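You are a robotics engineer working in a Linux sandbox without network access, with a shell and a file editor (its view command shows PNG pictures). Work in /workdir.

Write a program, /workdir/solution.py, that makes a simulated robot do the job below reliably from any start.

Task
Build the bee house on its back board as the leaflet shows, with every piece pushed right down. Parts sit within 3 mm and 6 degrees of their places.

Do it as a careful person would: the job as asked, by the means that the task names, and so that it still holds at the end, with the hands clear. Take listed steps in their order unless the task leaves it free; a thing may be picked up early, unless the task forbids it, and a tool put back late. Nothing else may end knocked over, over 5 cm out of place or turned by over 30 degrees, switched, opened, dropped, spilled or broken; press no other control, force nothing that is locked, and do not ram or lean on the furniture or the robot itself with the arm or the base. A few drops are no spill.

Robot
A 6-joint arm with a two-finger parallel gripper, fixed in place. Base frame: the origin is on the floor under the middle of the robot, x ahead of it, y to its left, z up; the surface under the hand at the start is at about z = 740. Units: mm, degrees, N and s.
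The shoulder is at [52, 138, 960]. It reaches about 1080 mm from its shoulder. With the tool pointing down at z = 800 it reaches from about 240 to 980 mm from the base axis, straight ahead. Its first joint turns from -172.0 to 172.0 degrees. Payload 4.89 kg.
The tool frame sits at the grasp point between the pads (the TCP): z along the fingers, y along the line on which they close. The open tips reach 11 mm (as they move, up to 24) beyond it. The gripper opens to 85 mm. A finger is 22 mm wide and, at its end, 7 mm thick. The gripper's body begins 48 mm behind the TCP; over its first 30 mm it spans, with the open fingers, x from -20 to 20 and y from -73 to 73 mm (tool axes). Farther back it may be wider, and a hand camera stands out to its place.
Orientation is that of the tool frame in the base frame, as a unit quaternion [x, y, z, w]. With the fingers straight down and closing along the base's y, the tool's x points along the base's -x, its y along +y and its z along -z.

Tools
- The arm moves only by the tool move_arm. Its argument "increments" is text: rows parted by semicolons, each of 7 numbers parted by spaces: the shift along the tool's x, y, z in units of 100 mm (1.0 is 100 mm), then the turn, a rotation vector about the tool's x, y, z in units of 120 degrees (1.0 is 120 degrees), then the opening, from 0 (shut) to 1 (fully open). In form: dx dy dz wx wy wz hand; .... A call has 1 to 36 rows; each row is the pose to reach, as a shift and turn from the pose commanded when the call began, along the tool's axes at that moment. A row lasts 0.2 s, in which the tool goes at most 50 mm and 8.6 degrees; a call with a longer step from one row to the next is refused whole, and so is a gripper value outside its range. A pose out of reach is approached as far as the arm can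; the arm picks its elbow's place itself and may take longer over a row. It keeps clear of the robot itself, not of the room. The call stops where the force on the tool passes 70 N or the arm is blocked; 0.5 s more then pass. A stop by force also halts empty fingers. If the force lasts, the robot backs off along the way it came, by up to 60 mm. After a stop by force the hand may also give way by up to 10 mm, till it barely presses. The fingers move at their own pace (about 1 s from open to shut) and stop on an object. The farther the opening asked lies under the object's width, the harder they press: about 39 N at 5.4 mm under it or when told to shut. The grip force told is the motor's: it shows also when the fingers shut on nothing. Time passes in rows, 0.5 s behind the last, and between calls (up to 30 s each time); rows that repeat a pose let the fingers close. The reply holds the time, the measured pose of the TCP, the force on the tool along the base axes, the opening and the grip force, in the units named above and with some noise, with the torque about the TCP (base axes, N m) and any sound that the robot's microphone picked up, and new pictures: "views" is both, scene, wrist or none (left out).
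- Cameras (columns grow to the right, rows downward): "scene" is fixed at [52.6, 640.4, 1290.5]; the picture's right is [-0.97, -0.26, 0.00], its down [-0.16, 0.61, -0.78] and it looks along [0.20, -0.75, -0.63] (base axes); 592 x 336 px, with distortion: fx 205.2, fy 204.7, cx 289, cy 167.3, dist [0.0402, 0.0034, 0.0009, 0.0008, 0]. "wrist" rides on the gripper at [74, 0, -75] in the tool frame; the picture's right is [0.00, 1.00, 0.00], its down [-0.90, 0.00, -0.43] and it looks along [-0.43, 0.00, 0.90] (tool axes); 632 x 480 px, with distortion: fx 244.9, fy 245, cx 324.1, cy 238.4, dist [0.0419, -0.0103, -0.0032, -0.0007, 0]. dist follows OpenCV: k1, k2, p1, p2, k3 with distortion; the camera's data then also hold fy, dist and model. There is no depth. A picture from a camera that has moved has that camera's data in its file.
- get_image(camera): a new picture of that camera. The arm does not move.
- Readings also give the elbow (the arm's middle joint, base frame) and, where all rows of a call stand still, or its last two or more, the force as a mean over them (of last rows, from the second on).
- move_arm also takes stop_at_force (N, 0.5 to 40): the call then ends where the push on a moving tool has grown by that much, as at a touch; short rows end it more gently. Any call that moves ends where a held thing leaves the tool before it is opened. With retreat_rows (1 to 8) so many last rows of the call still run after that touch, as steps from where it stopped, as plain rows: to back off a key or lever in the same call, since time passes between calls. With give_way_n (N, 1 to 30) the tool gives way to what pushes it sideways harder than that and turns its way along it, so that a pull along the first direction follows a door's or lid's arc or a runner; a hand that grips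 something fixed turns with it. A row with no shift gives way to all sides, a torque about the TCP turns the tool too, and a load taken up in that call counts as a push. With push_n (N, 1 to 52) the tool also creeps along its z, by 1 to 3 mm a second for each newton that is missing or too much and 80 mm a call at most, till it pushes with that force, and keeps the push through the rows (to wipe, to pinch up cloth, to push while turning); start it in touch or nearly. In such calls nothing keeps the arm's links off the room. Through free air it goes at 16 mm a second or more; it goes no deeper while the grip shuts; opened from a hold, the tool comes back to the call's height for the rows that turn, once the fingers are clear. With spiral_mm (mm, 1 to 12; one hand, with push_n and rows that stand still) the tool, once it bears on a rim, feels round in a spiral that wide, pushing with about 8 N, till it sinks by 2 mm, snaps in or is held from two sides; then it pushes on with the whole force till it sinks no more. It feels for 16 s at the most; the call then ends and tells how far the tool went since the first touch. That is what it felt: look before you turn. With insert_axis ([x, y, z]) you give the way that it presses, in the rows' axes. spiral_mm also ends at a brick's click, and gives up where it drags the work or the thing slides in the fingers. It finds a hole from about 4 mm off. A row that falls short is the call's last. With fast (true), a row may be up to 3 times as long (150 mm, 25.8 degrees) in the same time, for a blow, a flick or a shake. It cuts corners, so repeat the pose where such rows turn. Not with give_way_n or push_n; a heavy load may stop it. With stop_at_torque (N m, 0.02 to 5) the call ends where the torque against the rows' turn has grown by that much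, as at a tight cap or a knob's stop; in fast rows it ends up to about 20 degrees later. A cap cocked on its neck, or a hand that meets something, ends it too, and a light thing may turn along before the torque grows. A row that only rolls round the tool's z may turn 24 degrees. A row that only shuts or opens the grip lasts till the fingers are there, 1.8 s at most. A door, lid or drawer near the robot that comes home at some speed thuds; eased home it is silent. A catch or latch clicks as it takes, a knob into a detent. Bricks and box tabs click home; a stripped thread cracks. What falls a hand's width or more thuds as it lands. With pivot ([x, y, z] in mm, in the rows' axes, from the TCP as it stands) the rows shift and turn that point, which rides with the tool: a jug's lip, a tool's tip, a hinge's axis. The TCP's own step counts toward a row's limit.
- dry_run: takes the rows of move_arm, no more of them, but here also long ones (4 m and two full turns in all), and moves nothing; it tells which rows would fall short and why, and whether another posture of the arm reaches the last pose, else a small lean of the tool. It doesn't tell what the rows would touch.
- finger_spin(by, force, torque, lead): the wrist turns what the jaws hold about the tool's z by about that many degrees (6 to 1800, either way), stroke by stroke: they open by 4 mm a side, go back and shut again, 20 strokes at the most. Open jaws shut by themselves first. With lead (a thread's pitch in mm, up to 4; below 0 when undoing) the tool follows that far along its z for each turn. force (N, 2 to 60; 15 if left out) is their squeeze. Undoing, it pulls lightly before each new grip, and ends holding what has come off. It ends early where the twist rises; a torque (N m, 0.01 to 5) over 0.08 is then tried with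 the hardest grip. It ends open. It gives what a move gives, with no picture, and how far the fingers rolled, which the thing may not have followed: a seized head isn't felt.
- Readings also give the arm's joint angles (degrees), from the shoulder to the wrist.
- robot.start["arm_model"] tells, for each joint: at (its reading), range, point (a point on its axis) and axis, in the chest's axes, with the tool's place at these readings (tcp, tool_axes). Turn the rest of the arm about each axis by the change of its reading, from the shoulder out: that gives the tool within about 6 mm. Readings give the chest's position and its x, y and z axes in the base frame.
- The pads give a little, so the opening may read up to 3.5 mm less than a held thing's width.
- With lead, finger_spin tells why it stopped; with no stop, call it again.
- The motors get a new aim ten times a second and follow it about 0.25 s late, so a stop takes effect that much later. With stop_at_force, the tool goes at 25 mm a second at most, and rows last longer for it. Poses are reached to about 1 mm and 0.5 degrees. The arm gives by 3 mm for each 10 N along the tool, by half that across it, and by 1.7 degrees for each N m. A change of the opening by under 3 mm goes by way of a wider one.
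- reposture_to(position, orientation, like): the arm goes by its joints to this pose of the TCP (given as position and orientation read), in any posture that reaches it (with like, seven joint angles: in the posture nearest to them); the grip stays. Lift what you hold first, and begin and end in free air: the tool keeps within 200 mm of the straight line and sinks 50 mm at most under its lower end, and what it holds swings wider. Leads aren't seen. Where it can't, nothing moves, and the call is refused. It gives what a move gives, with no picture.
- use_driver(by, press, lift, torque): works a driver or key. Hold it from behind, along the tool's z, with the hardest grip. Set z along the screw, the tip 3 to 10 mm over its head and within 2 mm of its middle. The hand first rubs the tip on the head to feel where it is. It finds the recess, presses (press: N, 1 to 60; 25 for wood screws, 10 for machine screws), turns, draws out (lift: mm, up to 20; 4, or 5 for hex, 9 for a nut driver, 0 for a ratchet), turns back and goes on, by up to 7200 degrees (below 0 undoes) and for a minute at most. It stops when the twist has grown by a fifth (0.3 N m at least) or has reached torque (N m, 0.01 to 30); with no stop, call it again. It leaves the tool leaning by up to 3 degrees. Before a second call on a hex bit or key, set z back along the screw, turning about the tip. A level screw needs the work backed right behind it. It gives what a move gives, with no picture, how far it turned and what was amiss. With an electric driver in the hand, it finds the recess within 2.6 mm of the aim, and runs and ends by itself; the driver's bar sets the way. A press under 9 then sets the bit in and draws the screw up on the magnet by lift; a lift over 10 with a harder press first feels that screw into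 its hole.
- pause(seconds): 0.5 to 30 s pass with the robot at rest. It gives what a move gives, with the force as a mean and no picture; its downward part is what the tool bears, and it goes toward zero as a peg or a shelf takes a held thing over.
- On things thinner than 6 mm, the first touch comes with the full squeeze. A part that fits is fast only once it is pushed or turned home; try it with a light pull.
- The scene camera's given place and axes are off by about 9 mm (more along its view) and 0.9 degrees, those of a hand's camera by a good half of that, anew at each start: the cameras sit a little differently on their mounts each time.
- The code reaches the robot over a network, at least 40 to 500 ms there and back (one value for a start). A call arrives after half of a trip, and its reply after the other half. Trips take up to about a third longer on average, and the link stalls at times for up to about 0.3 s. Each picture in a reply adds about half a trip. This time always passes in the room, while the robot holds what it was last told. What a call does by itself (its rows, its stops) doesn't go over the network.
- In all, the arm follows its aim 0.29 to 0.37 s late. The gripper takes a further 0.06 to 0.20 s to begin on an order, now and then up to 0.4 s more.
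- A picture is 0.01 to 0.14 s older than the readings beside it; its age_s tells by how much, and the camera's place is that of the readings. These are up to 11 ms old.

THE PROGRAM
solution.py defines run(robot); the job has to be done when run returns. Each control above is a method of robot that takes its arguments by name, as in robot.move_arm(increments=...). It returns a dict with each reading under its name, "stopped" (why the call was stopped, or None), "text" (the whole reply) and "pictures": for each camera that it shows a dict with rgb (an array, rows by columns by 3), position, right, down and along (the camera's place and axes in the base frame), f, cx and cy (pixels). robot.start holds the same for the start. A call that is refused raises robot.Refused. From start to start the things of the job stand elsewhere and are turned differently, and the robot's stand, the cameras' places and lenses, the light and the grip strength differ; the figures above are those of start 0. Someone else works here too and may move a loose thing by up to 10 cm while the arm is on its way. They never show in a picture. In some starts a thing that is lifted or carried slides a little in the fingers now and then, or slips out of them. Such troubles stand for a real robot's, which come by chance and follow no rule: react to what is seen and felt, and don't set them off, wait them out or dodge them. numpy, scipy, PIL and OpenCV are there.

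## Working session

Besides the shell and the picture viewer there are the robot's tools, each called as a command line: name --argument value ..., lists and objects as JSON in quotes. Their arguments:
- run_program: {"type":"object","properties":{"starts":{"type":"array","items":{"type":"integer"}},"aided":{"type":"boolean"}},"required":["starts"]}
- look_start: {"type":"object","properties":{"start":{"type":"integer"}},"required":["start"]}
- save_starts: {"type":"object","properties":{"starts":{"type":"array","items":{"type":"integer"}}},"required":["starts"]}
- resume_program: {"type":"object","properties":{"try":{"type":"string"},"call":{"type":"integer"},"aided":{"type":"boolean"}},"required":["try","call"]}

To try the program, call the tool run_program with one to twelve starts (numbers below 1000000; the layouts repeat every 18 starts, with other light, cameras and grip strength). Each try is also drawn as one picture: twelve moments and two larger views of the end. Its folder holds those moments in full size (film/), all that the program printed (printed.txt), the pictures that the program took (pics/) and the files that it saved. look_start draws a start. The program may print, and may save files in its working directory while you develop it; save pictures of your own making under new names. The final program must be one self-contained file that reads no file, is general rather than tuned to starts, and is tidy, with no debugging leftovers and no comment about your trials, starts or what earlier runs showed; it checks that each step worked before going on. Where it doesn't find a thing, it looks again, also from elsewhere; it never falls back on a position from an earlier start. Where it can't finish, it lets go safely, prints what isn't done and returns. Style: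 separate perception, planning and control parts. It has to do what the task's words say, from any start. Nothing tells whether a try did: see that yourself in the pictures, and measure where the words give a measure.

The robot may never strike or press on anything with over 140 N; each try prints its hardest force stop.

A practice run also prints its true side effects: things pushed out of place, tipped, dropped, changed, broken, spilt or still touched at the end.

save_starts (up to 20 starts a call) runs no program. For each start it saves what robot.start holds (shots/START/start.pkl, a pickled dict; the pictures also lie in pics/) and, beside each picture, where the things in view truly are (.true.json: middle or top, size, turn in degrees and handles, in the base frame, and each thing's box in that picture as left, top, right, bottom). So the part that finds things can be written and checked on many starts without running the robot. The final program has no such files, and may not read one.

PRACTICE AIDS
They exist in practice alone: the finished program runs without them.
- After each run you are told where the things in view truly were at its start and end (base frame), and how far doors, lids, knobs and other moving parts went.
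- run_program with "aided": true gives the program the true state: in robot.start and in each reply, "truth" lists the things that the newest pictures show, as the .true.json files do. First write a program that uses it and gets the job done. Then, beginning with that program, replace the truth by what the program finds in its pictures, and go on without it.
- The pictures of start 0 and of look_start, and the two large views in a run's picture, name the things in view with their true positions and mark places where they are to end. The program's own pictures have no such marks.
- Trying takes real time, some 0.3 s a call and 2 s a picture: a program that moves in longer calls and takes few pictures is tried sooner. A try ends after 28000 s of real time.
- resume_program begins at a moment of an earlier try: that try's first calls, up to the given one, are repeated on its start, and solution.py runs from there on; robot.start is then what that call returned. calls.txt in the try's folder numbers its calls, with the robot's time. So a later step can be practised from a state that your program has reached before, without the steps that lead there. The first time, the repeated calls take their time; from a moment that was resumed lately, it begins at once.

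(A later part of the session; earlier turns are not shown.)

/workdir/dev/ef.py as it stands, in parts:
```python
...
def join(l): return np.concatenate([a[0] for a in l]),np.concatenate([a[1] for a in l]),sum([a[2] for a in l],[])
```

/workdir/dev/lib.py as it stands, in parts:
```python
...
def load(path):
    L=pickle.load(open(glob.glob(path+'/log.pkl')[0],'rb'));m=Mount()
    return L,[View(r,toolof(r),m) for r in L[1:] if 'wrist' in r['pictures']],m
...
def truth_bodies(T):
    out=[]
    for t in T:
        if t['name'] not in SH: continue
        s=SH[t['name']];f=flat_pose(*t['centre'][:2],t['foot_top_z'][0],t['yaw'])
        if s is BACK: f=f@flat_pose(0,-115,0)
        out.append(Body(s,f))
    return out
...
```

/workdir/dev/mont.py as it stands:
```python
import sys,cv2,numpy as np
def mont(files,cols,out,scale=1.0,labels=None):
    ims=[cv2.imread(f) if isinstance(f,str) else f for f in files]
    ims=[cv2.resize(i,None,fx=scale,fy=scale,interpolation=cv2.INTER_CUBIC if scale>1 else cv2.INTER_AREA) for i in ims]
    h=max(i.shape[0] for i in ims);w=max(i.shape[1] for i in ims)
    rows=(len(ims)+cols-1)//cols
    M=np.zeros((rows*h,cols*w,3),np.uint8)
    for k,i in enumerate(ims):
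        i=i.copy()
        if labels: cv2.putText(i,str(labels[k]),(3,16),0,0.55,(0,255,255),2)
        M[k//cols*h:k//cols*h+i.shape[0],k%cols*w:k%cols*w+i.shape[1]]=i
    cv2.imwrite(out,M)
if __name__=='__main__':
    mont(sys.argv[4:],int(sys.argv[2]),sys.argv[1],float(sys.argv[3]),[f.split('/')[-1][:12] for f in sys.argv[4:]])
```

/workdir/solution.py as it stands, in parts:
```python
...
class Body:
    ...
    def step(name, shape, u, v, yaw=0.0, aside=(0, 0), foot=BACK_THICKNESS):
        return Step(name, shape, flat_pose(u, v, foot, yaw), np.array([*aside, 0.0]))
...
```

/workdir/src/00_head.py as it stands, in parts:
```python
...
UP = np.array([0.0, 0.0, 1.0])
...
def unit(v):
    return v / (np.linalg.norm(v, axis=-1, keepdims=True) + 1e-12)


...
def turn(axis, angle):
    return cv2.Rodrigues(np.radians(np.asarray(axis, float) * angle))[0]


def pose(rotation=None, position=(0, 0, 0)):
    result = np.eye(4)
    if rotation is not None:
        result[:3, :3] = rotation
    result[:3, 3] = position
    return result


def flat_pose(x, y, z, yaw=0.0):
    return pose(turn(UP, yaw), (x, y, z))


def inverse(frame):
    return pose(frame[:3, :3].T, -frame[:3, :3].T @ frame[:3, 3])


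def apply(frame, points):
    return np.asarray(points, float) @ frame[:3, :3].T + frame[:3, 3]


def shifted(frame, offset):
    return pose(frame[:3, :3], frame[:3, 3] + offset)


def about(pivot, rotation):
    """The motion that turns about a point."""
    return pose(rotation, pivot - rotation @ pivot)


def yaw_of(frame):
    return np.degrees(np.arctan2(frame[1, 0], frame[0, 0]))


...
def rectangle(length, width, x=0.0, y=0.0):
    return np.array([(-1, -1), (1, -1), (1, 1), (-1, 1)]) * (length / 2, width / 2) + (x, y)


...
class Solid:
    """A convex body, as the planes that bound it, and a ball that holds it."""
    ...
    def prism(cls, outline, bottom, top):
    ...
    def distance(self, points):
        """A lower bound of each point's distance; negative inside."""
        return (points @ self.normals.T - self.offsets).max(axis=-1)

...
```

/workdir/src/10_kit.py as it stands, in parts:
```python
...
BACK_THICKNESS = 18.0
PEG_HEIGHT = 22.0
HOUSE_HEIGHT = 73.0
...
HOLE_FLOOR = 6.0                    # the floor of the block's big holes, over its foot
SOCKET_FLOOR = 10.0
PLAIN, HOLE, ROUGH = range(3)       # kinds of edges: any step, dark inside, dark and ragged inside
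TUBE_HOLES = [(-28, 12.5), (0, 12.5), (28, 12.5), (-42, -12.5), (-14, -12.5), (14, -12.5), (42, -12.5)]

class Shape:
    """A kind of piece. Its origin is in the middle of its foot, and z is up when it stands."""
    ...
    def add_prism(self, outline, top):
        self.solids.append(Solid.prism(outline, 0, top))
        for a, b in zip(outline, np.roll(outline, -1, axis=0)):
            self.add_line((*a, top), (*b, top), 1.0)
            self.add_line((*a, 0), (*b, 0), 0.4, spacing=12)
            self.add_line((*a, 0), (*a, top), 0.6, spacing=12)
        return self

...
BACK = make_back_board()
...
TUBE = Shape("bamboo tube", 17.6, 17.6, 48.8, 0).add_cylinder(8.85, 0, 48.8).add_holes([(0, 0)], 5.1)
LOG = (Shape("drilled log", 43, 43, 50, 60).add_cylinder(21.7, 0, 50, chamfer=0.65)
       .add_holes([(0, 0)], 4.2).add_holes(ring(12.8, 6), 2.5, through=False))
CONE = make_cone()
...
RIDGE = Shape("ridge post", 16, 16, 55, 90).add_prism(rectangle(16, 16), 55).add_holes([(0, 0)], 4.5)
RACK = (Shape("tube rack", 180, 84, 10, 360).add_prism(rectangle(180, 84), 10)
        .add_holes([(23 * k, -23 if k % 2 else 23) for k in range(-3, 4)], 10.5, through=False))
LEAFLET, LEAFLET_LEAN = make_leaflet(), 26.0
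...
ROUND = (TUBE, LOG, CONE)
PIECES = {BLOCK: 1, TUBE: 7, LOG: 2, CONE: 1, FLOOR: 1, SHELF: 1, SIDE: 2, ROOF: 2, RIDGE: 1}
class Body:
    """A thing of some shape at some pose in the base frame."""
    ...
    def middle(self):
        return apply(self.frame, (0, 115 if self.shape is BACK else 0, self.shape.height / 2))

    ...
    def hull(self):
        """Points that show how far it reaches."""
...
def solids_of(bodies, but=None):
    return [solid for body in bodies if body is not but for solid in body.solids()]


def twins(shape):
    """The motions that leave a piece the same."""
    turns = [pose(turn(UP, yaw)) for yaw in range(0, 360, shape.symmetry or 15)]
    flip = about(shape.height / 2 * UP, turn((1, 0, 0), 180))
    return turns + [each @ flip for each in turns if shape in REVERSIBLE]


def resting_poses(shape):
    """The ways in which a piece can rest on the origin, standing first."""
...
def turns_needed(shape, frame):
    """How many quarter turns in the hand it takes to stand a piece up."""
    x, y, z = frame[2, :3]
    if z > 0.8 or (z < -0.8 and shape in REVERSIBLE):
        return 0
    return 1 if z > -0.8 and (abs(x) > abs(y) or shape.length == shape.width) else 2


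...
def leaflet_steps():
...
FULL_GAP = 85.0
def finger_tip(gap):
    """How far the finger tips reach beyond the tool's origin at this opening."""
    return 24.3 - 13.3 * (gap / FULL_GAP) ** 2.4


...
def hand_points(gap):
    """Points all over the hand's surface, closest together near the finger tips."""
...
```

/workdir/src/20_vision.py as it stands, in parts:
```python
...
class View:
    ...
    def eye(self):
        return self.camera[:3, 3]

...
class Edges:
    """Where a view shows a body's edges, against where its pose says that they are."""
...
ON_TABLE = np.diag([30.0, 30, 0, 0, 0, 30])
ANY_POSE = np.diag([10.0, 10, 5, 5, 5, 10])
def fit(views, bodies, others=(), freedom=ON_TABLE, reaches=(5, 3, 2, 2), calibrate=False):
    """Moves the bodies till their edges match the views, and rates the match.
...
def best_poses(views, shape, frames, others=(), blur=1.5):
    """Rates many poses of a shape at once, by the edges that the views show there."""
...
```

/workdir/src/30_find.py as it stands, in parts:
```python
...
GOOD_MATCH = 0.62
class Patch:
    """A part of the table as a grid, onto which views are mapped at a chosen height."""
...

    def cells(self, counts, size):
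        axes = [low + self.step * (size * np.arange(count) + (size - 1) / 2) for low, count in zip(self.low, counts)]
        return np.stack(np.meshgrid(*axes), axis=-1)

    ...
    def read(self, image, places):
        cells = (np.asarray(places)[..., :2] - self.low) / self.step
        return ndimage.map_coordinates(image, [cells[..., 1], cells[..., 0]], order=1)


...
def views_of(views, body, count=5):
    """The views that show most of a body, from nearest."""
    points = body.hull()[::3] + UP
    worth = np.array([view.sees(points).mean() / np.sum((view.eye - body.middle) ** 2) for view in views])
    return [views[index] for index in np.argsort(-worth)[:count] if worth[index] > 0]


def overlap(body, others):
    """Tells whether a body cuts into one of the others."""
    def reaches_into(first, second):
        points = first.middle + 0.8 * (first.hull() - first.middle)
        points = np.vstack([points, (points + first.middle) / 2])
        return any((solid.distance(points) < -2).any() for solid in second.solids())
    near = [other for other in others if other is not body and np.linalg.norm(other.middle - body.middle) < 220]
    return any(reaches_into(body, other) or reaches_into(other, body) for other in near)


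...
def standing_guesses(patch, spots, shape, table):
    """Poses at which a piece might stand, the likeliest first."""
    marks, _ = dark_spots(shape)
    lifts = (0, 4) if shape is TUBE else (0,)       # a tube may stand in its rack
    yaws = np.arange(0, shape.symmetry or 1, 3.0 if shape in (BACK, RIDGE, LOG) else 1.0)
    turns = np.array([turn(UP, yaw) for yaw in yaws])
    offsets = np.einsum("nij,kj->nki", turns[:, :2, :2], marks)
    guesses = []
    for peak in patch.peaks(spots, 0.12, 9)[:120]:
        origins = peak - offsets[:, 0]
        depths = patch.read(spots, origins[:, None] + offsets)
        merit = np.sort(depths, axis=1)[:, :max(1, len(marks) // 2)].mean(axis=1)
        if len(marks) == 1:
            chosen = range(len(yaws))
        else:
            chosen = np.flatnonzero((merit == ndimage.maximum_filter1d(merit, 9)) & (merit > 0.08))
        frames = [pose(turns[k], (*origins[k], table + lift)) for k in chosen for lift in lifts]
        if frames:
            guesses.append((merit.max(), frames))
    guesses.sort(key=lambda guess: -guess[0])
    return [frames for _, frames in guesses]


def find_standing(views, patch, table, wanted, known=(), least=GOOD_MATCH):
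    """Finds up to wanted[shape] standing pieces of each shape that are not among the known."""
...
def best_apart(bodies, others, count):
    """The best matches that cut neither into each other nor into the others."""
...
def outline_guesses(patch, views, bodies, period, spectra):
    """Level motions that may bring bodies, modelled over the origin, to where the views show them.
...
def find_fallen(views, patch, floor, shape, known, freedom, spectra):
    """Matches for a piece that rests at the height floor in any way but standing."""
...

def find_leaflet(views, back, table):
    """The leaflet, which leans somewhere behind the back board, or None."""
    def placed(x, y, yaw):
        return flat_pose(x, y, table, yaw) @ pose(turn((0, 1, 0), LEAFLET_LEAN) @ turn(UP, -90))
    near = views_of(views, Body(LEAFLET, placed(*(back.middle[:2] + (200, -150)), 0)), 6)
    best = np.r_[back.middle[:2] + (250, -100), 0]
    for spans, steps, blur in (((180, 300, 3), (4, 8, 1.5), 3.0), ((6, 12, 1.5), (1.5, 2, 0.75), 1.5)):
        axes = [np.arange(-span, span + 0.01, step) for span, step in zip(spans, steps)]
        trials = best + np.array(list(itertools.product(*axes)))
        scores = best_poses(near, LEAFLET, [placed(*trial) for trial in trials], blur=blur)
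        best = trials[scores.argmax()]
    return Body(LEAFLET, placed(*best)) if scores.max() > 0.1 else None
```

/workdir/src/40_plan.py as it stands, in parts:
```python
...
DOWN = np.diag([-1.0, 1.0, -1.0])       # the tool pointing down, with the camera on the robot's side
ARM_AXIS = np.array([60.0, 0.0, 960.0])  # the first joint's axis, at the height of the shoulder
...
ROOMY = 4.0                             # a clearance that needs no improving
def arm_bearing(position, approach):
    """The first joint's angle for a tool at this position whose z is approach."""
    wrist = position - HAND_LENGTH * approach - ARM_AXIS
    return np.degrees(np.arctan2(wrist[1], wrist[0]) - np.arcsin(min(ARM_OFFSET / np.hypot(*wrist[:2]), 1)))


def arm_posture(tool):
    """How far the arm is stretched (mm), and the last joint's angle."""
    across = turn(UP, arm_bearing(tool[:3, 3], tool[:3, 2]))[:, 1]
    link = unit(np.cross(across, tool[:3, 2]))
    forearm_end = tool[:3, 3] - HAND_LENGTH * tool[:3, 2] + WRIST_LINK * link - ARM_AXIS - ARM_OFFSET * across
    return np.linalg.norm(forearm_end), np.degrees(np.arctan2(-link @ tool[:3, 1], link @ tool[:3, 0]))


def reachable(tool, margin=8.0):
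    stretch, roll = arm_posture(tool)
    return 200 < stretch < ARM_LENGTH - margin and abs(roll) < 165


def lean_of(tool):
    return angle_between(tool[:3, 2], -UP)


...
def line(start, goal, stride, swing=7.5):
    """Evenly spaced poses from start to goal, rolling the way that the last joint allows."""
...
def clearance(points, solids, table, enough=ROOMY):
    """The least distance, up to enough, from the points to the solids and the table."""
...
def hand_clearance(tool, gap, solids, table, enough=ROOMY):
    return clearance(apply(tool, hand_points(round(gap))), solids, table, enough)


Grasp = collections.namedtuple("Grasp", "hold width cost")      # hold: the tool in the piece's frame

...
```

View /workdir/dev/a.png

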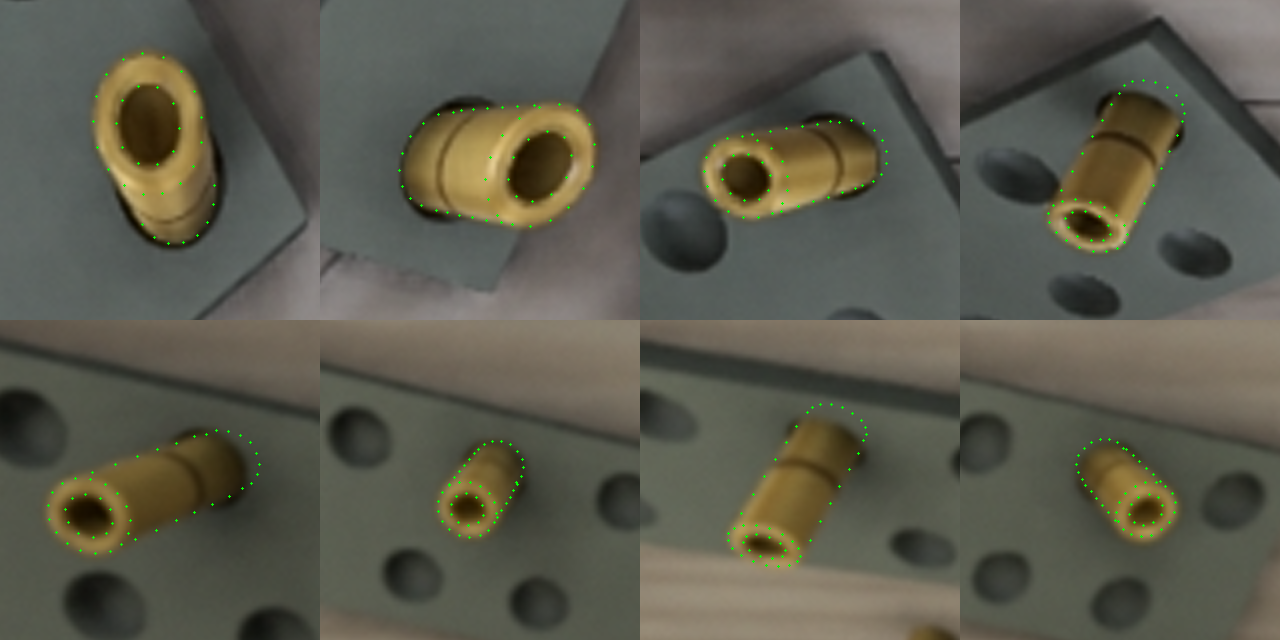

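```bash
cd /workdir && python3 - <<'E'
s=open('src/10_kit.py').read()
s=s.replace('Shape("tube rack", 180, 84, 10, 360).add_prism(rectangle(180, 84), 10)','Shape("tube rack", 180, 84, 12, 360).add_prism(rectangle(180, 84), 12)')
s=s.replace("SOCKET_FLOOR = 10.0\n","SOCKET_FLOOR = 10.0\nRACK_FLOOR = 4.0\n")
open('src/10_kit.py','w').write(s)
s=open('src/30_find.py').read()
s=s.replace("lifts = (0, 4) if shape is TUBE else (0,)       # a tube may stand in its rack","lifts = (0, RACK_FLOOR) if shape is TUBE else (0,)")
s=s.replace('''        frames = [pose(turns[k], (*origins[k], table + lift)) for k in chosen for lift in lifts]
        if frames:
            guesses.append((merit.max(), frames))
''','''        if len(chosen):
            guesses += [(merit.max(), [pose(turns[k], (*origins[k], table + lift)) for k in chosen]) for lift in lifts]
''')
s=s.replace('''    near = [other for other in others if other is not body and np.linalg.norm(other.middle - body.middle) < 220]
''','''    near = [other for other in others if other is not body and np.linalg.norm(other.middle - body.middle) < 220
            and {body.shape, other.shape} != {TUBE, RACK}]
''')
i=s.index('def find_leaflet')
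s=s[:i]+'''def find_leaflet(views, back, table):
    """The leaflet, which leans somewhere behind the back board, or None."""
    lean = pose(turn((0, 1, 0), LEAFLET_LEAN) @ turn(UP, -90))
    leaflet = Body(LEAFLET, flat_pose(*(back.middle[:2] + (250, -100)), table) @ lean)
    near = views_of(views, leaflet, 6)
    for spans, steps, blur in (((180, 300, 4), (4, 8, 2), 3.0), ((6, 12, 2), (1.5, 2, 0.5), 1.5)):
        xs, ys, yaws = (np.arange(-span, span + 0.01, step) for span, step in zip(spans, steps))
        frames = np.repeat([leaflet.frame], len(xs) * len(ys), axis=0)
        frames[:, :2, 3] += list(itertools.product(xs, ys))
        frames = np.concatenate([np.dstack([pose(turn(UP, yaw)) @ frames[..., :3], frames[..., 3:]]) for yaw in yaws])
        scores = best_poses(near, LEAFLET, frames, blur=blur)
        leaflet.frame = frames[scores.argmax()]
    return leaflet if scores.max() > 0.1 else None
'''
open('src/30_find.py','w').write(s)
E
cat > src/35_scene.py <<'E'


# ======================================================================================
# Perception: what is where
# ======================================================================================

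NOMINAL_TABLE = 740.0
WORKPLACE = ((280, -720), (1120, 880))


class Scene:
    """All that is known about the things on the table."""

    def __init__(self):
        self.table = NOMINAL_TABLE
        self.back = None
        self.fitted = {}        # by step name, the pieces that are in the house
        self.loose = []
        self.fixtures = []      # the rack and the leaflet
        self.trodden = []       # places where things have stood, and where there is table therefore

    @property
    def house(self):
        return [self.back, *self.fitted.values()]

    @property
    def bodies(self):
        return self.house + self.loose + self.fixtures

    @property
    def ceiling(self):
        """A height at which the hand and its load pass over everything but the leaflet."""
        return max([self.table + HOUSE_HEIGHT] + [body.hull()[:, 2].max() for body in self.loose]) + 20

    def carrier(self, step):
        return next(body for body in self.house if body.shape is step.carrier)

    def place(self, step):
        return self.carrier(step).frame @ step.place

    def missing(self, held=None):
        """How many pieces of each shape are not accounted for."""
        counts = collections.Counter(PIECES)
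        counts.subtract(body.shape for body in self.bodies + [held] if body)
        return +counts

    def find_back_board(self, views):
        found = find_standing(views, Patch(*WORKPLACE), self.table, {BACK: 1}, least=0.3)
        self.back = found[0] if found else None

    def calibrate(self, views):
        """Fits the camera's mount and the table's height to views of the back board from all round."""
        fit(views, [self.back], reaches=(6, 4, 3, 2, 2), calibrate=True)
        self.table = self.back.frame[2, 3]
        return self.back.quality > GOOD_MATCH

    def find_all(self, views):
        found = find_standing(views, Patch(*WORKPLACE), self.table, {**PIECES, RACK: 1}, [self.back])
        self.loose = [body for body in found if body.shape is not RACK]
        self.fixtures = [body for body in found if body.shape is RACK]
        self.fixtures += filter(None, [find_leaflet(views, self.back, self.table)])
        self.trodden = [body.middle[:2] for body in found + [self.back]]

    def shows(self, views, body, also=(), freedom=ON_TABLE, least=GOOD_MATCH):
        """Tells whether the views show a body about where it is known to be; if so, refines its pose."""
        trial = Body(body.shape, body.frame)
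        fit(views, [trial], [other for other in self.bodies + list(also) if other is not body], freedom)
        body.evidence, body.quality = trial.evidence, trial.quality
        if trial.quality > least:
            body.frame = trial.frame
        return trial.quality > least

    def gone(self, views, body):
        """Tells whether the views should show a body clearly, and don't."""
        solids = solids_of(self.bodies)
        edges = [each for each in (Edges(view, body, solids, 4) for view in views) if each.count]
        total = sum(each.weights.sum() for each in edges)
        near = sum(each.weights @ ((each.trust > 0) & (np.abs(each.offsets) < 2)) for each in edges)
        return total > 0.3 * body.shape.weights.sum() and near < 0.5 * total

    def follow_house(self, views, also=()):
        """Refines the pose of the house, and tells whether the views show it."""
        before = self.back.frame
        if not self.shows(views, self.back, also, least=0.55):
            return False
        for body in self.fitted.values():
            body.frame = self.back.frame @ inverse(before) @ body.frame
        return True

    def find_house(self, views, patch, also=()):
        """Finds the house after it was moved, and tells whether it did."""
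        around = [body for body in self.loose if not self.gone(views, body)] + list(also)
        home = flat_pose(0, -115, self.table) @ inverse(self.back.frame)
        model = [Body(body.shape, home @ body.frame) for body in self.house]
        best, merit = None, 0.55
        for motion in outline_guesses(patch, views, model, 360, {})[:5]:
            trial = [Body(body.shape, motion @ body.frame) for body in model]
            for reaches in ((6, 4), (3, 2)):
                before = trial[0].frame
                fit(views, trial[:1], trial + around, reaches=reaches)
                for body in trial[1:]:
                    body.frame = trial[0].frame @ inverse(before) @ body.frame
            if trial[0].quality > merit:
                best, merit = trial, trial[0].quality
        for body, found in zip(self.house, best or ()):
            body.frame = found.frame
        return best is not None

    def update(self, views, patch, held=None):
        """Checks the things that the views show, and looks in the patch for those that are missing."""
        also = [held] if held else []
        if not self.follow_house(views, also) and self.back.evidence > 150:
            self.find_house(views, Patch.around(self.back.middle, 300, 2.0), also)
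        for group in (self.loose, self.fixtures):
            for body in [body for body in group if body.shape is not LEAFLET and patch.holds(body.middle)]:
                if not self.shows(views_of(views, body), body, also) and body.evidence > 40:
                    group.remove(body)
        wanted = self.missing(held)
        wanted[RACK] = 1 - sum(body.shape is RACK for body in self.fixtures)
        for body in find_standing(views, patch, self.table, +wanted, self.bodies):
            (self.fixtures if body.shape is RACK else self.loose).append(body)

    def find_strays(self, views, patch):
        """Looks in the patch for missing pieces that have fallen over, on the table or on other things."""
        floors = [(patch, 0, ON_TABLE, {})]
        for body in [self.back] + [body for body in self.fixtures if body.shape is RACK]:
            if patch.holds(body.middle, 100):
                heights = [RACK.height] if body.shape is RACK else [
                    BACK_THICKNESS, BACK_THICKNESS + PEG_HEIGHT, *([46, HOUSE_HEIGHT] if self.fitted else [])]
                top, spectra = Patch.around(body.middle, 170), {}
                floors += [(top, height, ANY_POSE, spectra) for height in heights]
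        for area, height, freedom, spectra in floors:
            for shape, count in self.missing().items():
                matches = find_fallen(views, area, self.table + height, shape, self.bodies, freedom, spectra)
                self.loose += best_apart(matches, self.bodies, count)


def measure_hold(view, piece, hold):
    """The pose of a held piece in the tool's frame, starting from the expected one, or None."""
    axes = np.kron(np.eye(2), view.tool[:3, :3])
    along = np.abs(hold[:3, 2])         # one view tells little of a shift along the fingers or a tube's spin
    spin = (2, 3, 2) * (1 - along * (piece.shape in ROUND and piece.shape is not LOG))
    steady, sliding = axes @ np.diag([3, 1, 0, *spin]), axes @ np.diag([5, 1, 5, *(spin * (1, 3, 1))])
    first, second = Body(piece.shape, view.tool @ hold), Body(piece.shape, view.tool @ hold)
    fit([view], [first], freedom=steady)
    fit([view], [second], freedom=sliding, reaches=(8, 5, 3, 2, 2))
    if first.quality > 0.68 and np.linalg.norm(first.middle - second.middle) < 3:
        return inverse(view.tool) @ first.frame
    slides = [view.tool @ shifted(about(15 * UP, turn((0, 1, 0), tilt)), (x, 0, z)) @ hold
              for tilt in range(-42, 43, 3) for x in range(-15, 16, 2) for z in range(-9, 24, 2)]
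    trials = [first, second]
    for index in np.argsort(-best_poses([view], piece.shape, slides, blur=2.0))[:30:5]:
        trials.append(Body(piece.shape, slides[index]))
        fit([view], trials[-1:], freedom=sliding)
    best = max(trials, key=lambda trial: trial.quality + 0.03 * (trial is first))
    return inverse(view.tool) @ best.frame if best.quality > 0.5 else None
E
python3 - <<'E'
s=open('/workdir/src/30_find.py').read()
s=s.replace('''    def cells(self, counts, size):''','''    def holds(self, point, margin=0):
        return np.all((self.grid[0, 0] - margin < point[:2]) & (point[:2] < self.grid[-1, -1] + margin))

    def cells(self, counts, size):''')
open('/workdir/src/30_find.py','w').write(s)
s=open('/workdir/src/40_plan.py').read()
i=s.index('Grasp = collections')
s=s[:i]+'''def raised(tool, load, height):
    """The tool's pose, raised till no point of the hand or the load (tool frame) is under the height."""
    lowest = apply(tool, np.vstack([hand_points(0)[::7], load]))[:, 2].min()
    return shifted(tool, max(height - lowest, 0) * UP)


def route(start, goal, load, scene, stride):
    """Poses that lead from start to goal over everything on the table and round the leaflet."""
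    ceiling = scene.ceiling
    tall = solids_of(body for body in scene.fixtures if body.shape is LEAFLET)
    points = np.vstack([hand_points(FULL_GAP)[::3], load])
    first, last = raised(start, load, ceiling), raised(goal, load, ceiling)
    for back in range(0, 301, 50):
        corners = [start, first, *(shifted(end, (-back, 0, 0)) for end in (first, last) if back), last, goal]
        legs = [line(a, b, stride) for a, b in zip(corners, corners[1:])]
        across = [raised(tool, load, ceiling) for leg in legs[1:-1] for tool in leg]
        room = [clearance(apply(tool, points), tall, -np.inf, 20) for tool in [first, last] + across]
        if min(room) >= min(room[:2]) - 1:
            break
    return legs[0] + across + legs[-1]


def viewpoint(target, distance, scene, load, yaw=0.0, pitch=0.0):
    """A pose in reach, pitched further forward if need be, from which the camera sees the target."""
    outward = turn(UP, arm_bearing(target, -UP))
    sight = np.array([76.0, 0, -80]) + distance * unit(np.array([-0.22, 0, 1]))
    tall = solids_of(body for body in scene.fixtures if body.shape is LEAFLET)
    for more in range(0, 51, 5):
        axes = turn(outward[:, 1], -more) @ turn(UP, yaw) @ turn((0, 1, 0), -pitch) @ DOWN
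        tool = raised(pose(axes, target - axes @ sight), load, scene.ceiling)
        if reachable(tool) and hand_clearance(tool, FULL_GAP, tall, scene.table, 15) >= 15:
            return tool
    return None


# A grasp: the tool's pose in the piece's frame, the width between the pads, and how much is against it.
Grasp = collections.namedtuple("Grasp", "hold width cost")


def closing_lines(piece):
    """The level directions along which the fingers can close on a piece, with its width there."""
    shape, axes = piece.shape, piece.frame[:3, :3].T
    if shape in ROUND and abs(axes[2, 2]) > 0.9:
        lines = [(turn(axes[2], yaw) @ axes[0], shape.width) for yaw in range(0, 180, 15)]
    elif shape in ROUND:
        lines = [(unit(np.cross(axes[2], UP)), shape.width)]
    else:
        sizes = (shape.length, shape.width, shape.height)[:2 if shape is RIDGE else 3]
        lines = [(axis, size) for axis, size in zip(axes, sizes) if abs(axis[2]) < 0.5 and size < 65]
    return [(sign * axis, width) for axis, width in lines for sign in (1, -1)]


def grasps_on(piece, leans):
    """Grasps from above; leans are the hand's turns about the line of closing."""
    shape, to_piece, grasps = piece.shape, inverse(piece.frame), []
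    for closing, width in closing_lines(piece):
        axes = piece.frame[:3, :3].T
        level = unit(np.cross(closing, UP))
        if shape is not CONE and np.abs(axes @ level).max() > 0.9:
            level = min(axes, key=lambda axis: -abs(axis @ level)) if shape not in ROUND or abs(
                axes[2] @ level) > 0.9 else level
        up = np.cross(level, closing)
        up *= np.sign(up[2])
        long, tall = np.ptp(piece.hull() @ np.c_[level, up], axis=0) / 2
        if shape is CONE:
            spots = [(apply(piece.frame, shape.ball[0]) + rise * up, 0.1 * abs(rise)) for rise in (0, 3)]
        else:
            depths = (15, 10, 6) if tall > 20 else (tall - 2, tall - 5, tall - 8)
            reach = max(long - 10, 0) * (shape not in ROUND or abs(axes[2] @ level) > 0.9)
            spots = [(piece.middle + shift * level + (tall - depth) * up, 0.03 * abs(shift) + 0.1 * (depths[0] - depth))
                     for shift in np.linspace(-reach, reach, 2 * int(np.ceil(reach / 9)) + 1) for depth in depths]
        for lean in leans:
            approach = turn(closing, lean) @ -up
            rotation = np.c_[np.cross(closing, approach), closing, approach]
            grasps += [Grasp(to_piece @ pose(rotation, spot - (finger_tip(width) - 8) * approach), width,
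                             cost + 0.05 * abs(lean)) for spot, cost in spots]
    return sorted(grasps, key=lambda grasp: grasp.cost)


def awkwardness(tool):
    """A small cost that keeps the camera on the robot's side of the hand."""
    return 0.6 * (1 + tool[..., 0, 0])


def best_opening(tool, openings, solids, table, wanted):
    """Of the openings (each with its cost), the best for the hand at this pose, and its whole cost."""
    if lean_of(tool) > 56 or not (reachable(tool) and reachable(shifted(tool, 85 * UP), 2)):
        return np.inf, None
    options = []
    for gap, cost in openings:
        room = hand_clearance(tool, min(gap, FULL_GAP), solids, table, wanted)
        options.append((cost + 0.5 * (wanted - room) ** 2 if room > 0.5 else np.inf, min(gap, FULL_GAP)))
        if room >= wanted:
            break
    return min(options)


# A transfer: a grasp, the opening before it, the pose that the piece goes to, and the opening there.
Transfer = collections.namedtuple("Transfer", "grasp open_gap goal free_gap cost")


def plan_transfer(piece, goals, leans, scene, most_lean=56):
    """The best way to take a piece and to put it at one of the goals (the earlier, the better), or None."""
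    goals, solids, own = np.array(goals), solids_of(scene.bodies, piece), piece.solids()
    best, least, places = None, np.inf, {}
    for grasp in grasps_on(piece, leans):
        take, puts = piece.frame @ grasp.hold, goals @ grasp.hold
        costs = np.where(-puts[:, 2, 2] > np.cos(np.radians(most_lean)),
                         grasp.cost + awkwardness(take) + awkwardness(puts), np.inf)
        if costs.min() > least - 0.1 or np.isinf(costs.min()):
            continue
        openings = [(grasp.width + spare, cost) for spare, cost in ((24, 0), (16, 0.2), (11, 0.8), (7, 2))]
        cost, open_gap = best_opening(take, openings, solids + own, scene.table, ROOMY)
        openings = [(grasp.width + spare, cost) for spare, cost in ((10, 0), (6, 0.3), (3.5, 0.8))]
        for index in np.argsort(costs)[:24]:
            if costs[index] + cost >= least:
                break
            key = np.round(puts[index] + 0.0123, 1).tobytes()
            if key not in places:
                places[key] = best_opening(puts[index], openings, solids, scene.table, 2.5)
            if costs[index] + cost + places[key][0] < least:
                least = costs[index] + cost + places[key][0]
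                best = Transfer(grasp, open_gap, goals[index], places[key][1], least)
    return best


def free_spots(piece, scene, avoid):
    """Roomy places on the table, well within reach, the nearest to the piece first."""
    outline = cv2.convexHull(np.array(scene.trodden, np.float32))[:, 0]
    table = Solid.prism(outline.astype(float), -np.inf, np.inf)
    spots = np.mgrid[300:900:25, -700:900:25, 0:1].reshape(3, -1).T + (scene.table + 6) * UP
    stretch = np.linalg.norm((spots - ARM_AXIS)[:, :2], axis=1)
    spots = spots[(stretch > 380) & (stretch < 780) & ((spots[:, :2] @ table.normals[:-2, :2].T
                                                      - table.offsets[:-2]).max(axis=1) < -10)]
    room = np.min([np.linalg.norm(spots[:, None, :2] - body.hull()[::3, :2], axis=2).min(axis=1)
                   * (body.solids()[0].distance(spots) > 0) for body in scene.bodies if body is not piece]
                  + [np.linalg.norm(spots[:, :2] - spot[:2], axis=1) for spot in avoid], axis=0)
    costs = np.linalg.norm(spots - piece.middle, axis=1) + 8 * np.maximum(piece.shape.length / 2 + 70 - room, 0)
    return spots[np.argsort(costs)][:40:4] - 6 * UP


def plan_fitting(piece, step, scene, leans=(0,)):
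    """The best way to put a piece straight into the house, or None."""
    if turns_needed(piece.shape, piece.frame):
        return None
    goals = [scene.place(step) @ twin for twin in twins(piece.shape)]
    return plan_transfer(piece, goals, leans, scene, max(leans) + 4)


def plan_staging(piece, scene, avoid):
    """The best way to set a piece down where it is easier to take, and nearer to standing, or None."""
    turns = max(turns_needed(piece.shape, piece.frame) - 1, 0)
    rests = [rest @ twin for rest in resting_poses(piece.shape) if turns_needed(piece.shape, rest) == turns
             for twin in twins(piece.shape)]
    for spot in free_spots(piece, scene, avoid):
        goals = [flat_pose(*spot, yaw) @ rest for rest in rests for yaw in range(0, 360, 30)]
        goals = [goal for goal in goals if clearance(
            Body(piece.shape, goal).hull(), solids_of(scene.bodies, piece), -np.inf, 15) >= 15]
        plan = plan_transfer(piece, goals, (0, *range(-50, 51, 10), -45, 45), scene) if goals else None
        if plan:
            return plan
    return None
'''
s=s.replace('''        axes = piece.frame[:3, :3].T
        level = unit(np.cross(closing, UP))
        if shape is not CONE and np.abs(axes @ level).max() > 0.9:
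            level = min(axes, key=lambda axis: -abs(axis @ level)) if shape not in ROUND or abs(
                axes[2] @ level) > 0.9 else level
        up = np.cross(level, closing)
        up *= np.sign(up[2])
''','''        # Across the line of closing, the piece's own axes: the one nearer to level, and the one nearer to up.
        first = axes[2] if abs(axes[2] @ closing) < 0.5 else axes[0]
        level, up = sorted((first, np.cross(first, closing)), key=lambda axis: abs(axis[2]))
        up = up * np.sign(up[2])
''').replace("    shape, to_piece, grasps = piece.shape, inverse(piece.frame), []","    shape, axes, to_piece, grasps = piece.shape, piece.frame[:3, :3].T, inverse(piece.frame), []")
open('/workdir/src/40_plan.py','w').write(s)
E
```

```text
(no output)
```

```bash
cd /workdir && python3 - <<'E'
s=open('/workdir/src/40_plan.py').read()
s=s.replace('''        costs = np.where(-puts[:, 2, 2] > np.cos(np.radians(most_lean)),
                         grasp.cost + awkwardness(take) + awkwardness(puts), np.inf)''','''        upright = (-puts[:, 2, 2] > np.cos(np.radians(most_lean))) & (np.abs(puts[:, 2, 1]) < 0.15)
        costs = np.where(upright, grasp.cost + awkwardness(take) + awkwardness(puts), np.inf)''')
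s=s.replace(" (the earlier, the better)","")
i=s.index('def free_spots')
s=s[:i]+'''def free_spots(piece, scene, avoid):
    """Roomy places on the table, well within reach, the best for the piece first."""
    outline = cv2.convexHull(np.array(scene.trodden, np.float32))[:, 0].astype(float)
    spots = np.mgrid[300:900:25, -700:900:25, 0:1].reshape(3, -1).T + 0.0
    stretch = np.linalg.norm(spots[:, :2] - ARM_AXIS[:2], axis=1)
    spots = spots[(stretch > 380) & (stretch < 780) & (Solid.prism(outline, -99, 99).distance(spots) < -10)]
    spots[:, 2] = scene.table
    room = np.min([np.linalg.norm(spots[:, :2] - spot[:2], axis=1) for spot in avoid]
                  + [solid.distance(np.c_[spots[:, :2], np.full(len(spots), min(solid.centre[2], scene.table + 30))])
                     for solid in solids_of(scene.bodies, piece)], axis=0)
    costs = np.linalg.norm(spots - piece.middle, axis=1) + 8 * np.maximum(piece.shape.length / 2 + 60 - room, 0)
    return spots[np.argsort(costs)[:24:4]]


def plan_fitting(piece, step, scene, leans=(0,)):
    """The best way to put a piece straight into the house, or None."""
    if turns_needed(piece.shape, piece.frame):
        return None
    goals = [scene.place(step) @ twin for twin in twins(piece.shape)]
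    return plan_transfer(piece, goals, leans, scene, max(leans) + 4)


def plan_staging(piece, scene, avoid):
    """The best way to set a piece down where it is easier to take, and nearer to standing, or None."""
    shape, solids = piece.shape, solids_of(scene.bodies, piece)
    turns = max(turns_needed(shape, piece.frame) - 1, 0)
    rests = [rest @ twin for rest in resting_poses(shape) if turns_needed(shape, rest) == turns
             for twin in twins(shape) if shape not in ROUND or twin[0, 0] > 0.99]
    for spot in free_spots(piece, scene, avoid):
        goals = [flat_pose(*spot, yaw) @ rest for rest in rests for yaw in range(0, 360, 30)]
        goals = [goal for goal in goals if clearance(Body(shape, goal).hull(), solids, -np.inf, 15) >= 15]
        plan = plan_transfer(piece, goals, (*range(-50, 51, 10), -45, 45), scene) if goals else None
        if plan:
            return plan
    return None
'''
open('/workdir/src/40_plan.py','w').write(s)
E
cat > dev/t8.py <<'E'
exec(open('dev/lib.py').read())
import json
NAMES={s.name:s for s in list(PIECES)+[BACK,RACK,LEAFLET]}
def scene_of(s):
    sc=Scene();S=pickle.load(open(f'shots/{s}/start.pkl','rb'))
    try:
        B=[Body(NAMES[n],f) for n,f in pickle.load(open(f'dev/world{s+18}.pkl','rb'))[1]]
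    except Exception: B=[]
    T={}
    for f in glob.glob(f'shots/{s}/pics/*.true.json'):
        for t in json.load(open(f)): T[tuple(t['centre'])]=t
    for b in truth_bodies(T.values()):
        if not any(np.linalg.norm(b.middle-x.middle)<5 for x in B): B.append(b)
    sc.back=[b for b in B if b.shape is BACK][0];sc.table=sc.back.frame[2,3]
    sc.fixtures=[b for b in B if b.shape in(RACK,LEAFLET)];sc.loose=[b for b in B if b.shape in PIECES]
    sc.trodden=[b.middle[:2] for b in B if b.shape is not LEAFLET]
    return sc
def desc(p,piece):
    t=piece.frame@p.grasp.hold
    return f"c{p.cost:.1f}/o{p.open_gap-p.grasp.width:.0f}/f{p.free_gap-p.grasp.width:.0f}/x{p.grasp.hold[0,3]:.0f}/z{p.grasp.hold[2,3]:.0f}"+(f"/L{lean_of(t):.0f}" if lean_of(t)>1 else '')
if __name__=='__main__':
  for s in map(int,sys.argv[1:]):
    sc=scene_of(s);out=[];t0=time.time()
    for st in leaflet_steps():
        c=[b for b in sc.loose if b.shape is st.shape]
        if not c:
            sc.fitted[st.name]=Body(st.shape,sc.place(st));continue
        P=[(plan_fitting(b,st,sc),b) for b in c];P=[x for x in P if x[0]]
        w=''
        if not P:
            b=c[0];p=plan_staging(b,sc,[])
            if not p: out.append(f'{st.name}:NONE{b.middle.round()}y{yaw_of(b.frame):.0f}');sc.loose.remove(b);sc.fitted[st.name]=Body(st.shape,sc.place(st));continue
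            w=f'STAGE[{desc(p,b)} {b.middle[:2].round()}->{p.goal[:2,3].round()}]';b.frame=p.goal;P=[(plan_fitting(b,st,sc),b)]
            if not P[0][0]: out.append(st.name+w+'NONE2');sc.loose.remove(b);sc.fitted[st.name]=Body(st.shape,sc.place(st));continue
        p,b=min(P,key=lambda x:x[0].cost)
        if w or p.cost>1.5 or s==3: out.append(f'{st.name}:{w}{desc(p,b)}')
        sc.loose.remove(b);b.frame=p.goal;sc.fitted[st.name]=b
    print(s,f'{time.time()-t0:.0f}s',' '.join(out),flush=True)
E
head -c 400 shots/0/pics/000_wrist.true.json; (python3 dev/t8.py 0 1 2 3 4 5 6 7 8 & python3 dev/t8.py 9 10 11 12 13 14 15 16 17; wait)
```

```text
{"time_s": 0.0, "things": [{"name": "bee house back board", "centre": [721.0, 172.0, 760.0], "size": [156.0, 230.0, 40.0], "yaw": -95.0, "tilt": 0, "foot_top_z": [740.0, 780.0], "box": [283, 226, 387, 351]}, {"name": "floor board", "centre": [765.0, 294.0, 767.0], "size": [156.0, 16.0, 55.0], "yaw": 177.0, "tilt": 0, "foot_top_z": [740.0, 795.0], "box": [384, 272, 414, 365]}, {"name": "side board"Traceback (most recent call last):
  File "/workdir/dev/t8.py", line 23, in <module>
    sc=scene_of(s);out=[];t0=time.time()
  File "/workdir/dev/t8.py", line 11, in scene_of
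    for t in json.load(open(f)): T[tuple(t['centre'])]=t
                                         ~^^^^^^^^^^
TypeError: string indices must be integers, not 'str'
Traceback (most recent call last):
  File "/workdir/dev/t8.py", line 23, in <module>
    sc=scene_of(s);out=[];t0=time.time()
  File "/workdir/dev/t8.py", line 11, in scene_of
    for t in json.load(open(f)): T[tuple(t['centre'])]=t
                                         ~^^^^^^^^^^
TypeError: string indices must be integers, not 'str'
```

```bash
cd /workdir && sed -i "s/for t in json.load(open(f)):/for t in json.load(open(f))['things']:/" dev/t8.py; (python3 dev/t8.py 0 1 2 3 4 5 6 7 8 > /tmp/a & python3 dev/t8.py 9 10 11 12 13 14 15 16 17 >/tmp/b; wait); cat /tmp/a /tmp/b
```

```text
0 4s shelfSTAGE[c0.0/o24/f10/x0/z56 [714. 419.]->[575. -25.]]NONE2 floor:c2.6/o24/f10/x-68/z56 ridge post:STAGE[c1.9/o24/f10/x0/z54/L30 [979. 393.]->[700. 400.]]c0.1/o24/f10/x0/z56 right roof:STAGE[c1.4/o24/f10/x-5/z55/L20 [840. 574.]->[700. 425.]]c0.4/o24/f6/x0/z56
1 4s bamboo tube 7:STAGE[c0.5/o24/f10/x-3/z50/L10 [951. 265.]->[600. 275.]]c0.3/o24/f10/x0/z50 shelfSTAGE[c0.0/o24/f10/x0/z56 [833. 474.]->[625.   0.]]NONE2 floor:c2.6/o24/f10/x-68/z56 right side:c4.7/o7/f10/x18/z56 ridge post:STAGE[c0.9/o24/f10/x-3/z56/L10 [769. 614.]->[625. 400.]]c0.1/o24/f10/x0/z56
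2 3s bamboo tube 7:STAGE[c1.2/o24/f10/x-0/z49/L20 [897. 465.]->[825. 150.]]c0.3/o24/f10/x0/z50 shelfSTAGE[c0.5/o16/f10/x-8/z56 [763. 579.]->[550. 275.]]NONE2 floor:c2.6/o24/f10/x68/z56 right side:STAGE[c0.8/o24/f10/x-12/z56/L10 [739. 656.]->[575. 375.]]c0.3/o24/f10/x-9/z56 ridge post:STAGE[c1.1/o24/f10/x-5/z55/L20 [968. 388.]->[825. 150.]]c0.2/o24/f10/x0/z56
3 4s nesting block:c1.1/o24/f10/x0/z27 bamboo tube 1:c0.0/o24/f10/x0/z50 bamboo tube 2:c0.0/o24/f10/x0/z50 bamboo tube 3:c0.3/o24/f10/x0/z50 bamboo tube 4:c0.3/o24/f10/x0/z50 bamboo tube 5:c0.3/o24/f10/x0/z50 bamboo tube 6:c0.3/o24/f10/x0/z50 bamboo tube 7:c0.3/o24/f10/x0/z50 left log:c0.0/o24/f10/x0/z49 right log:c0.2/o24/f10/x0/z49 pine cone:STAGE[c0.6/o24/f10/x1/z42/L10 [362.   8.]->[450.   0.]]c0.1/o24/f10/x0/z43 shelfSTAGE[c0.0/o24/f10/x0/z56 [710. 524.]->[475.  75.]]NONE2 floor:c2.6/o24/f10/x-68/z56 left side:c0.3/o24/f10/x-9/z56 right side:c0.3/o24/f10/x-9/z56 ridge post:c0.2/o24/f10/x0/z56 left roof:c0.5/o24/f6/x0/z56 right roof:c3.1/o24/f10/x-47/z61
4 3s shelfSTAGE[c0.0/o24/f10/x0/z56 [658. 544.]->[775. 225.]]NONE2 floor:c2.7/o24/f10/x-68/z56 ridge post:STAGE[c2.0/o24/f10/x0/z54/L30 [848. 621.]->[675. 475.]]c0.2/o24/f10/x0/z56 right roof:c2.7/o24/f10/x-39/z61
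5 4s bamboo tube 7:STAGE[c0.6/o24/f10/x2/z50/L10 [335.   6.]->[450.   0.]]c0.3/o24/f10/x0/z50 shelfSTAGE[c0.0/o24/f10/x0/z56 [608. 583.]->[475. 100.]]NONE2 floor:c2.6/o24/f10/x-68/z56
6 3s bamboo tube 7:STAGE[c1.7/o24/f10/x-8/z48/L30 [ 913. -534.]->[ 650. -450.]]c0.3/o24/f10/x0/z50 shelfSTAGE[c0.3/o24/f10/x0/z56 [606.  27.]->[ 550. -325.]]NONE2 floor:c2.6/o24/f10/x68/z56
7 4s shelfSTAGE[c1.3/o11/f10/x-8/z56 [719. 508.]->[725.  50.]]NONE2 floor:c2.6/o24/f10/x68/z56 ridge post:STAGE[c1.8/o24/f10/x8/z54/L30 [903. 570.]->[725. 400.]]c0.2/o24/f10/x0/z56
8 6s shelfSTAGE[c1.6/o24/f10/x22/z55/L20 [949. 458.]->[625.  75.]]NONE2 floor:c2.6/o24/f10/x68/z56 right side:STAGE[c0.6/o24/f10/x-3/z56/L10 [830. 550.]->[625.  75.]]c0.3/o24/f10/x-9/z56 ridge post:NONE[995. 342. 768.]y3 right roof:NONE[800. 652. 768.]y153
9 4s shelfSTAGE[c0.0/o24/f10/x0/z56 [625. 530.]->[500. 275.]]NONE2 floor:c2.7/o16/f10/x-68/z56 right side:STAGE[c1.1/o24/f10/x5/z55/L20 [858. 538.]->[500. 275.]]c0.3/o24/f10/x9/z56
10 3s shelfSTAGE[c0.2/o24/f10/x0/z56 [491. 535.]->[500. 525.]]NONE2 floor:c2.6/o24/f10/x68/z56 ridge post:STAGE[c0.5/o24/f10/x-3/z56/L10 [864. 455.]->[750. 350.]]c0.2/o24/f10/x0/z56
11 3s shelfSTAGE[c0.0/o24/f10/x0/z56 [726. 487.]->[750.  50.]]NONE2 floor:c2.6/o24/f10/x68/z56
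12 4s shelfSTAGE[c1.1/o11/f10/x8/z56 [671. 588.]->[675. 100.]]NONE2 floor:c2.7/o24/f10/x68/z56 ridge post:STAGE[c0.9/o16/f10/x-0/z56/L10 [643. 709.]->[650. 450.]]c0.2/o24/f10/x0/z56
13 3s shelfSTAGE[c0.0/o24/f10/x0/z56 [586. 521.]->[550. 275.]]NONE2 floor:c2.6/o24/f10/x68/z56 right roof:STAGE[c1.9/o24/f10/x16/z54/L30 [785. 669.]->[625. 525.]]c0.5/o24/f6/x0/z56
14 3s shelfSTAGE[c0.8/o24/f10/x3/z56/L10 [827. 517.]->[750.  50.]]NONE2 floor:c2.6/o24/f10/x68/z56 ridge post:STAGE[c1.7/o24/f10/x0/z54/L30 [917. 504.]->[700. 425.]]c0.1/o24/f10/x0/z56 right roof:STAGE[c1.5/o24/f10/x-21/z55/L20 [783. 669.]->[675. 475.]]c0.5/o24/f6/x0/z56
15 3s shelfSTAGE[c0.0/o24/f10/x0/z56 [506. 552.]->[500. 575.]]NONE2 floor:c2.6/o24/f10/x68/z56
16 3s shelfSTAGE[c0.0/o24/f10/x0/z56 [617. 489.]->[625. 525.]]NONE2 floor:c2.6/o24/f10/x68/z56
17 5s shelfSTAGE[c0.7/o16/f10/x17/z56 [715. 587.]->[825. 150.]]NONE2 floor:c2.5/o24/f10/x68/z56 right side:STAGE[c1.1/o24/f10/x-5/z55/L20 [849. 578.]->[825. 150.]]c0.3/o24/f10/x-9/z56 ridge post:STAGE[c1.8/o24/f10/x-8/z54/L30 [954. 447.]->[800. 175.]]c0.1/o24/f10/x0/z56 right roof:NONE[810. 737. 768.]y-43
```

```bash
cd /workdir && cat > /tmp/t.py <<'E'
exec(open('/workdir/dev/lib.py').read())
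for name,(x,y,yaw) in {'17':(810,737,-43),'8':(800,652,153)}.items():
    F=flat_pose(x,y,740,yaw);print(name)
    for roll in (0,10,20,30,40):
        row=[]
        for tw in (0,15,30,40,50,60):
            best=(1e9,)
            for st in (1,-1):
              for sr in (1,-1):
                for sh in (-40,0,40):
                  for pitch in range(-50,51,10):
                    R=F[:3,:3]@turn(UP,st*tw)@turn((1,0,0),sr*roll)@turn((0,1,0),pitch)@DOWN
                    p=apply(F,(sh,0,42))-16*R[:,2]
                    T=pose(R,p)
                    if lean_of(T)<56: best=min(best,(max(arm_posture(T)[0],arm_posture(shifted(T,40*UP))[0]),sh,pitch))
            row.append(f'{best[0]:.0f}({best[1]},{best[2]})')
        print(roll,row)
E
python3 /tmp/t.py
```

```text
17
0 ['946(40,-30)', '902(40,-50)', '862(-40,50)', '837(-40,50)', '818(-40,50)', '802(-40,50)']
10 ['904(-40,0)', '876(40,-40)', '841(-40,50)', '820(-40,50)', '804(-40,50)', '792(-40,50)']
20 ['862(-40,0)', '847(-40,30)', '821(-40,40)', '806(-40,50)', '793(-40,50)', '784(-40,50)']
30 ['826(-40,0)', '817(-40,20)', '802(-40,30)', '792(-40,40)', '785(-40,40)', '784(-40,-40)']
40 ['799(-40,0)', '795(-40,20)', '787(-40,30)', '782(-40,40)', '779(-40,40)', '780(-40,-40)']
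8
0 ['822(40,50)', '784(40,50)', '751(40,50)', '733(40,50)', '718(40,50)', '708(40,50)']
10 ['795(40,40)', '764(40,40)', '736(40,50)', '720(40,50)', '709(40,50)', '703(40,50)']
20 ['765(40,30)', '743(40,40)', '722(40,50)', '710(40,50)', '702(40,50)', '701(40,50)']
30 ['737(40,20)', '723(40,30)', '709(40,40)', '705(40,40)', '707(40,40)', '712(40,-40)']
40 ['716(40,20)', '708(40,30)', '701(40,40)', '701(40,40)', '706(40,40)', '703(40,-40)']
```

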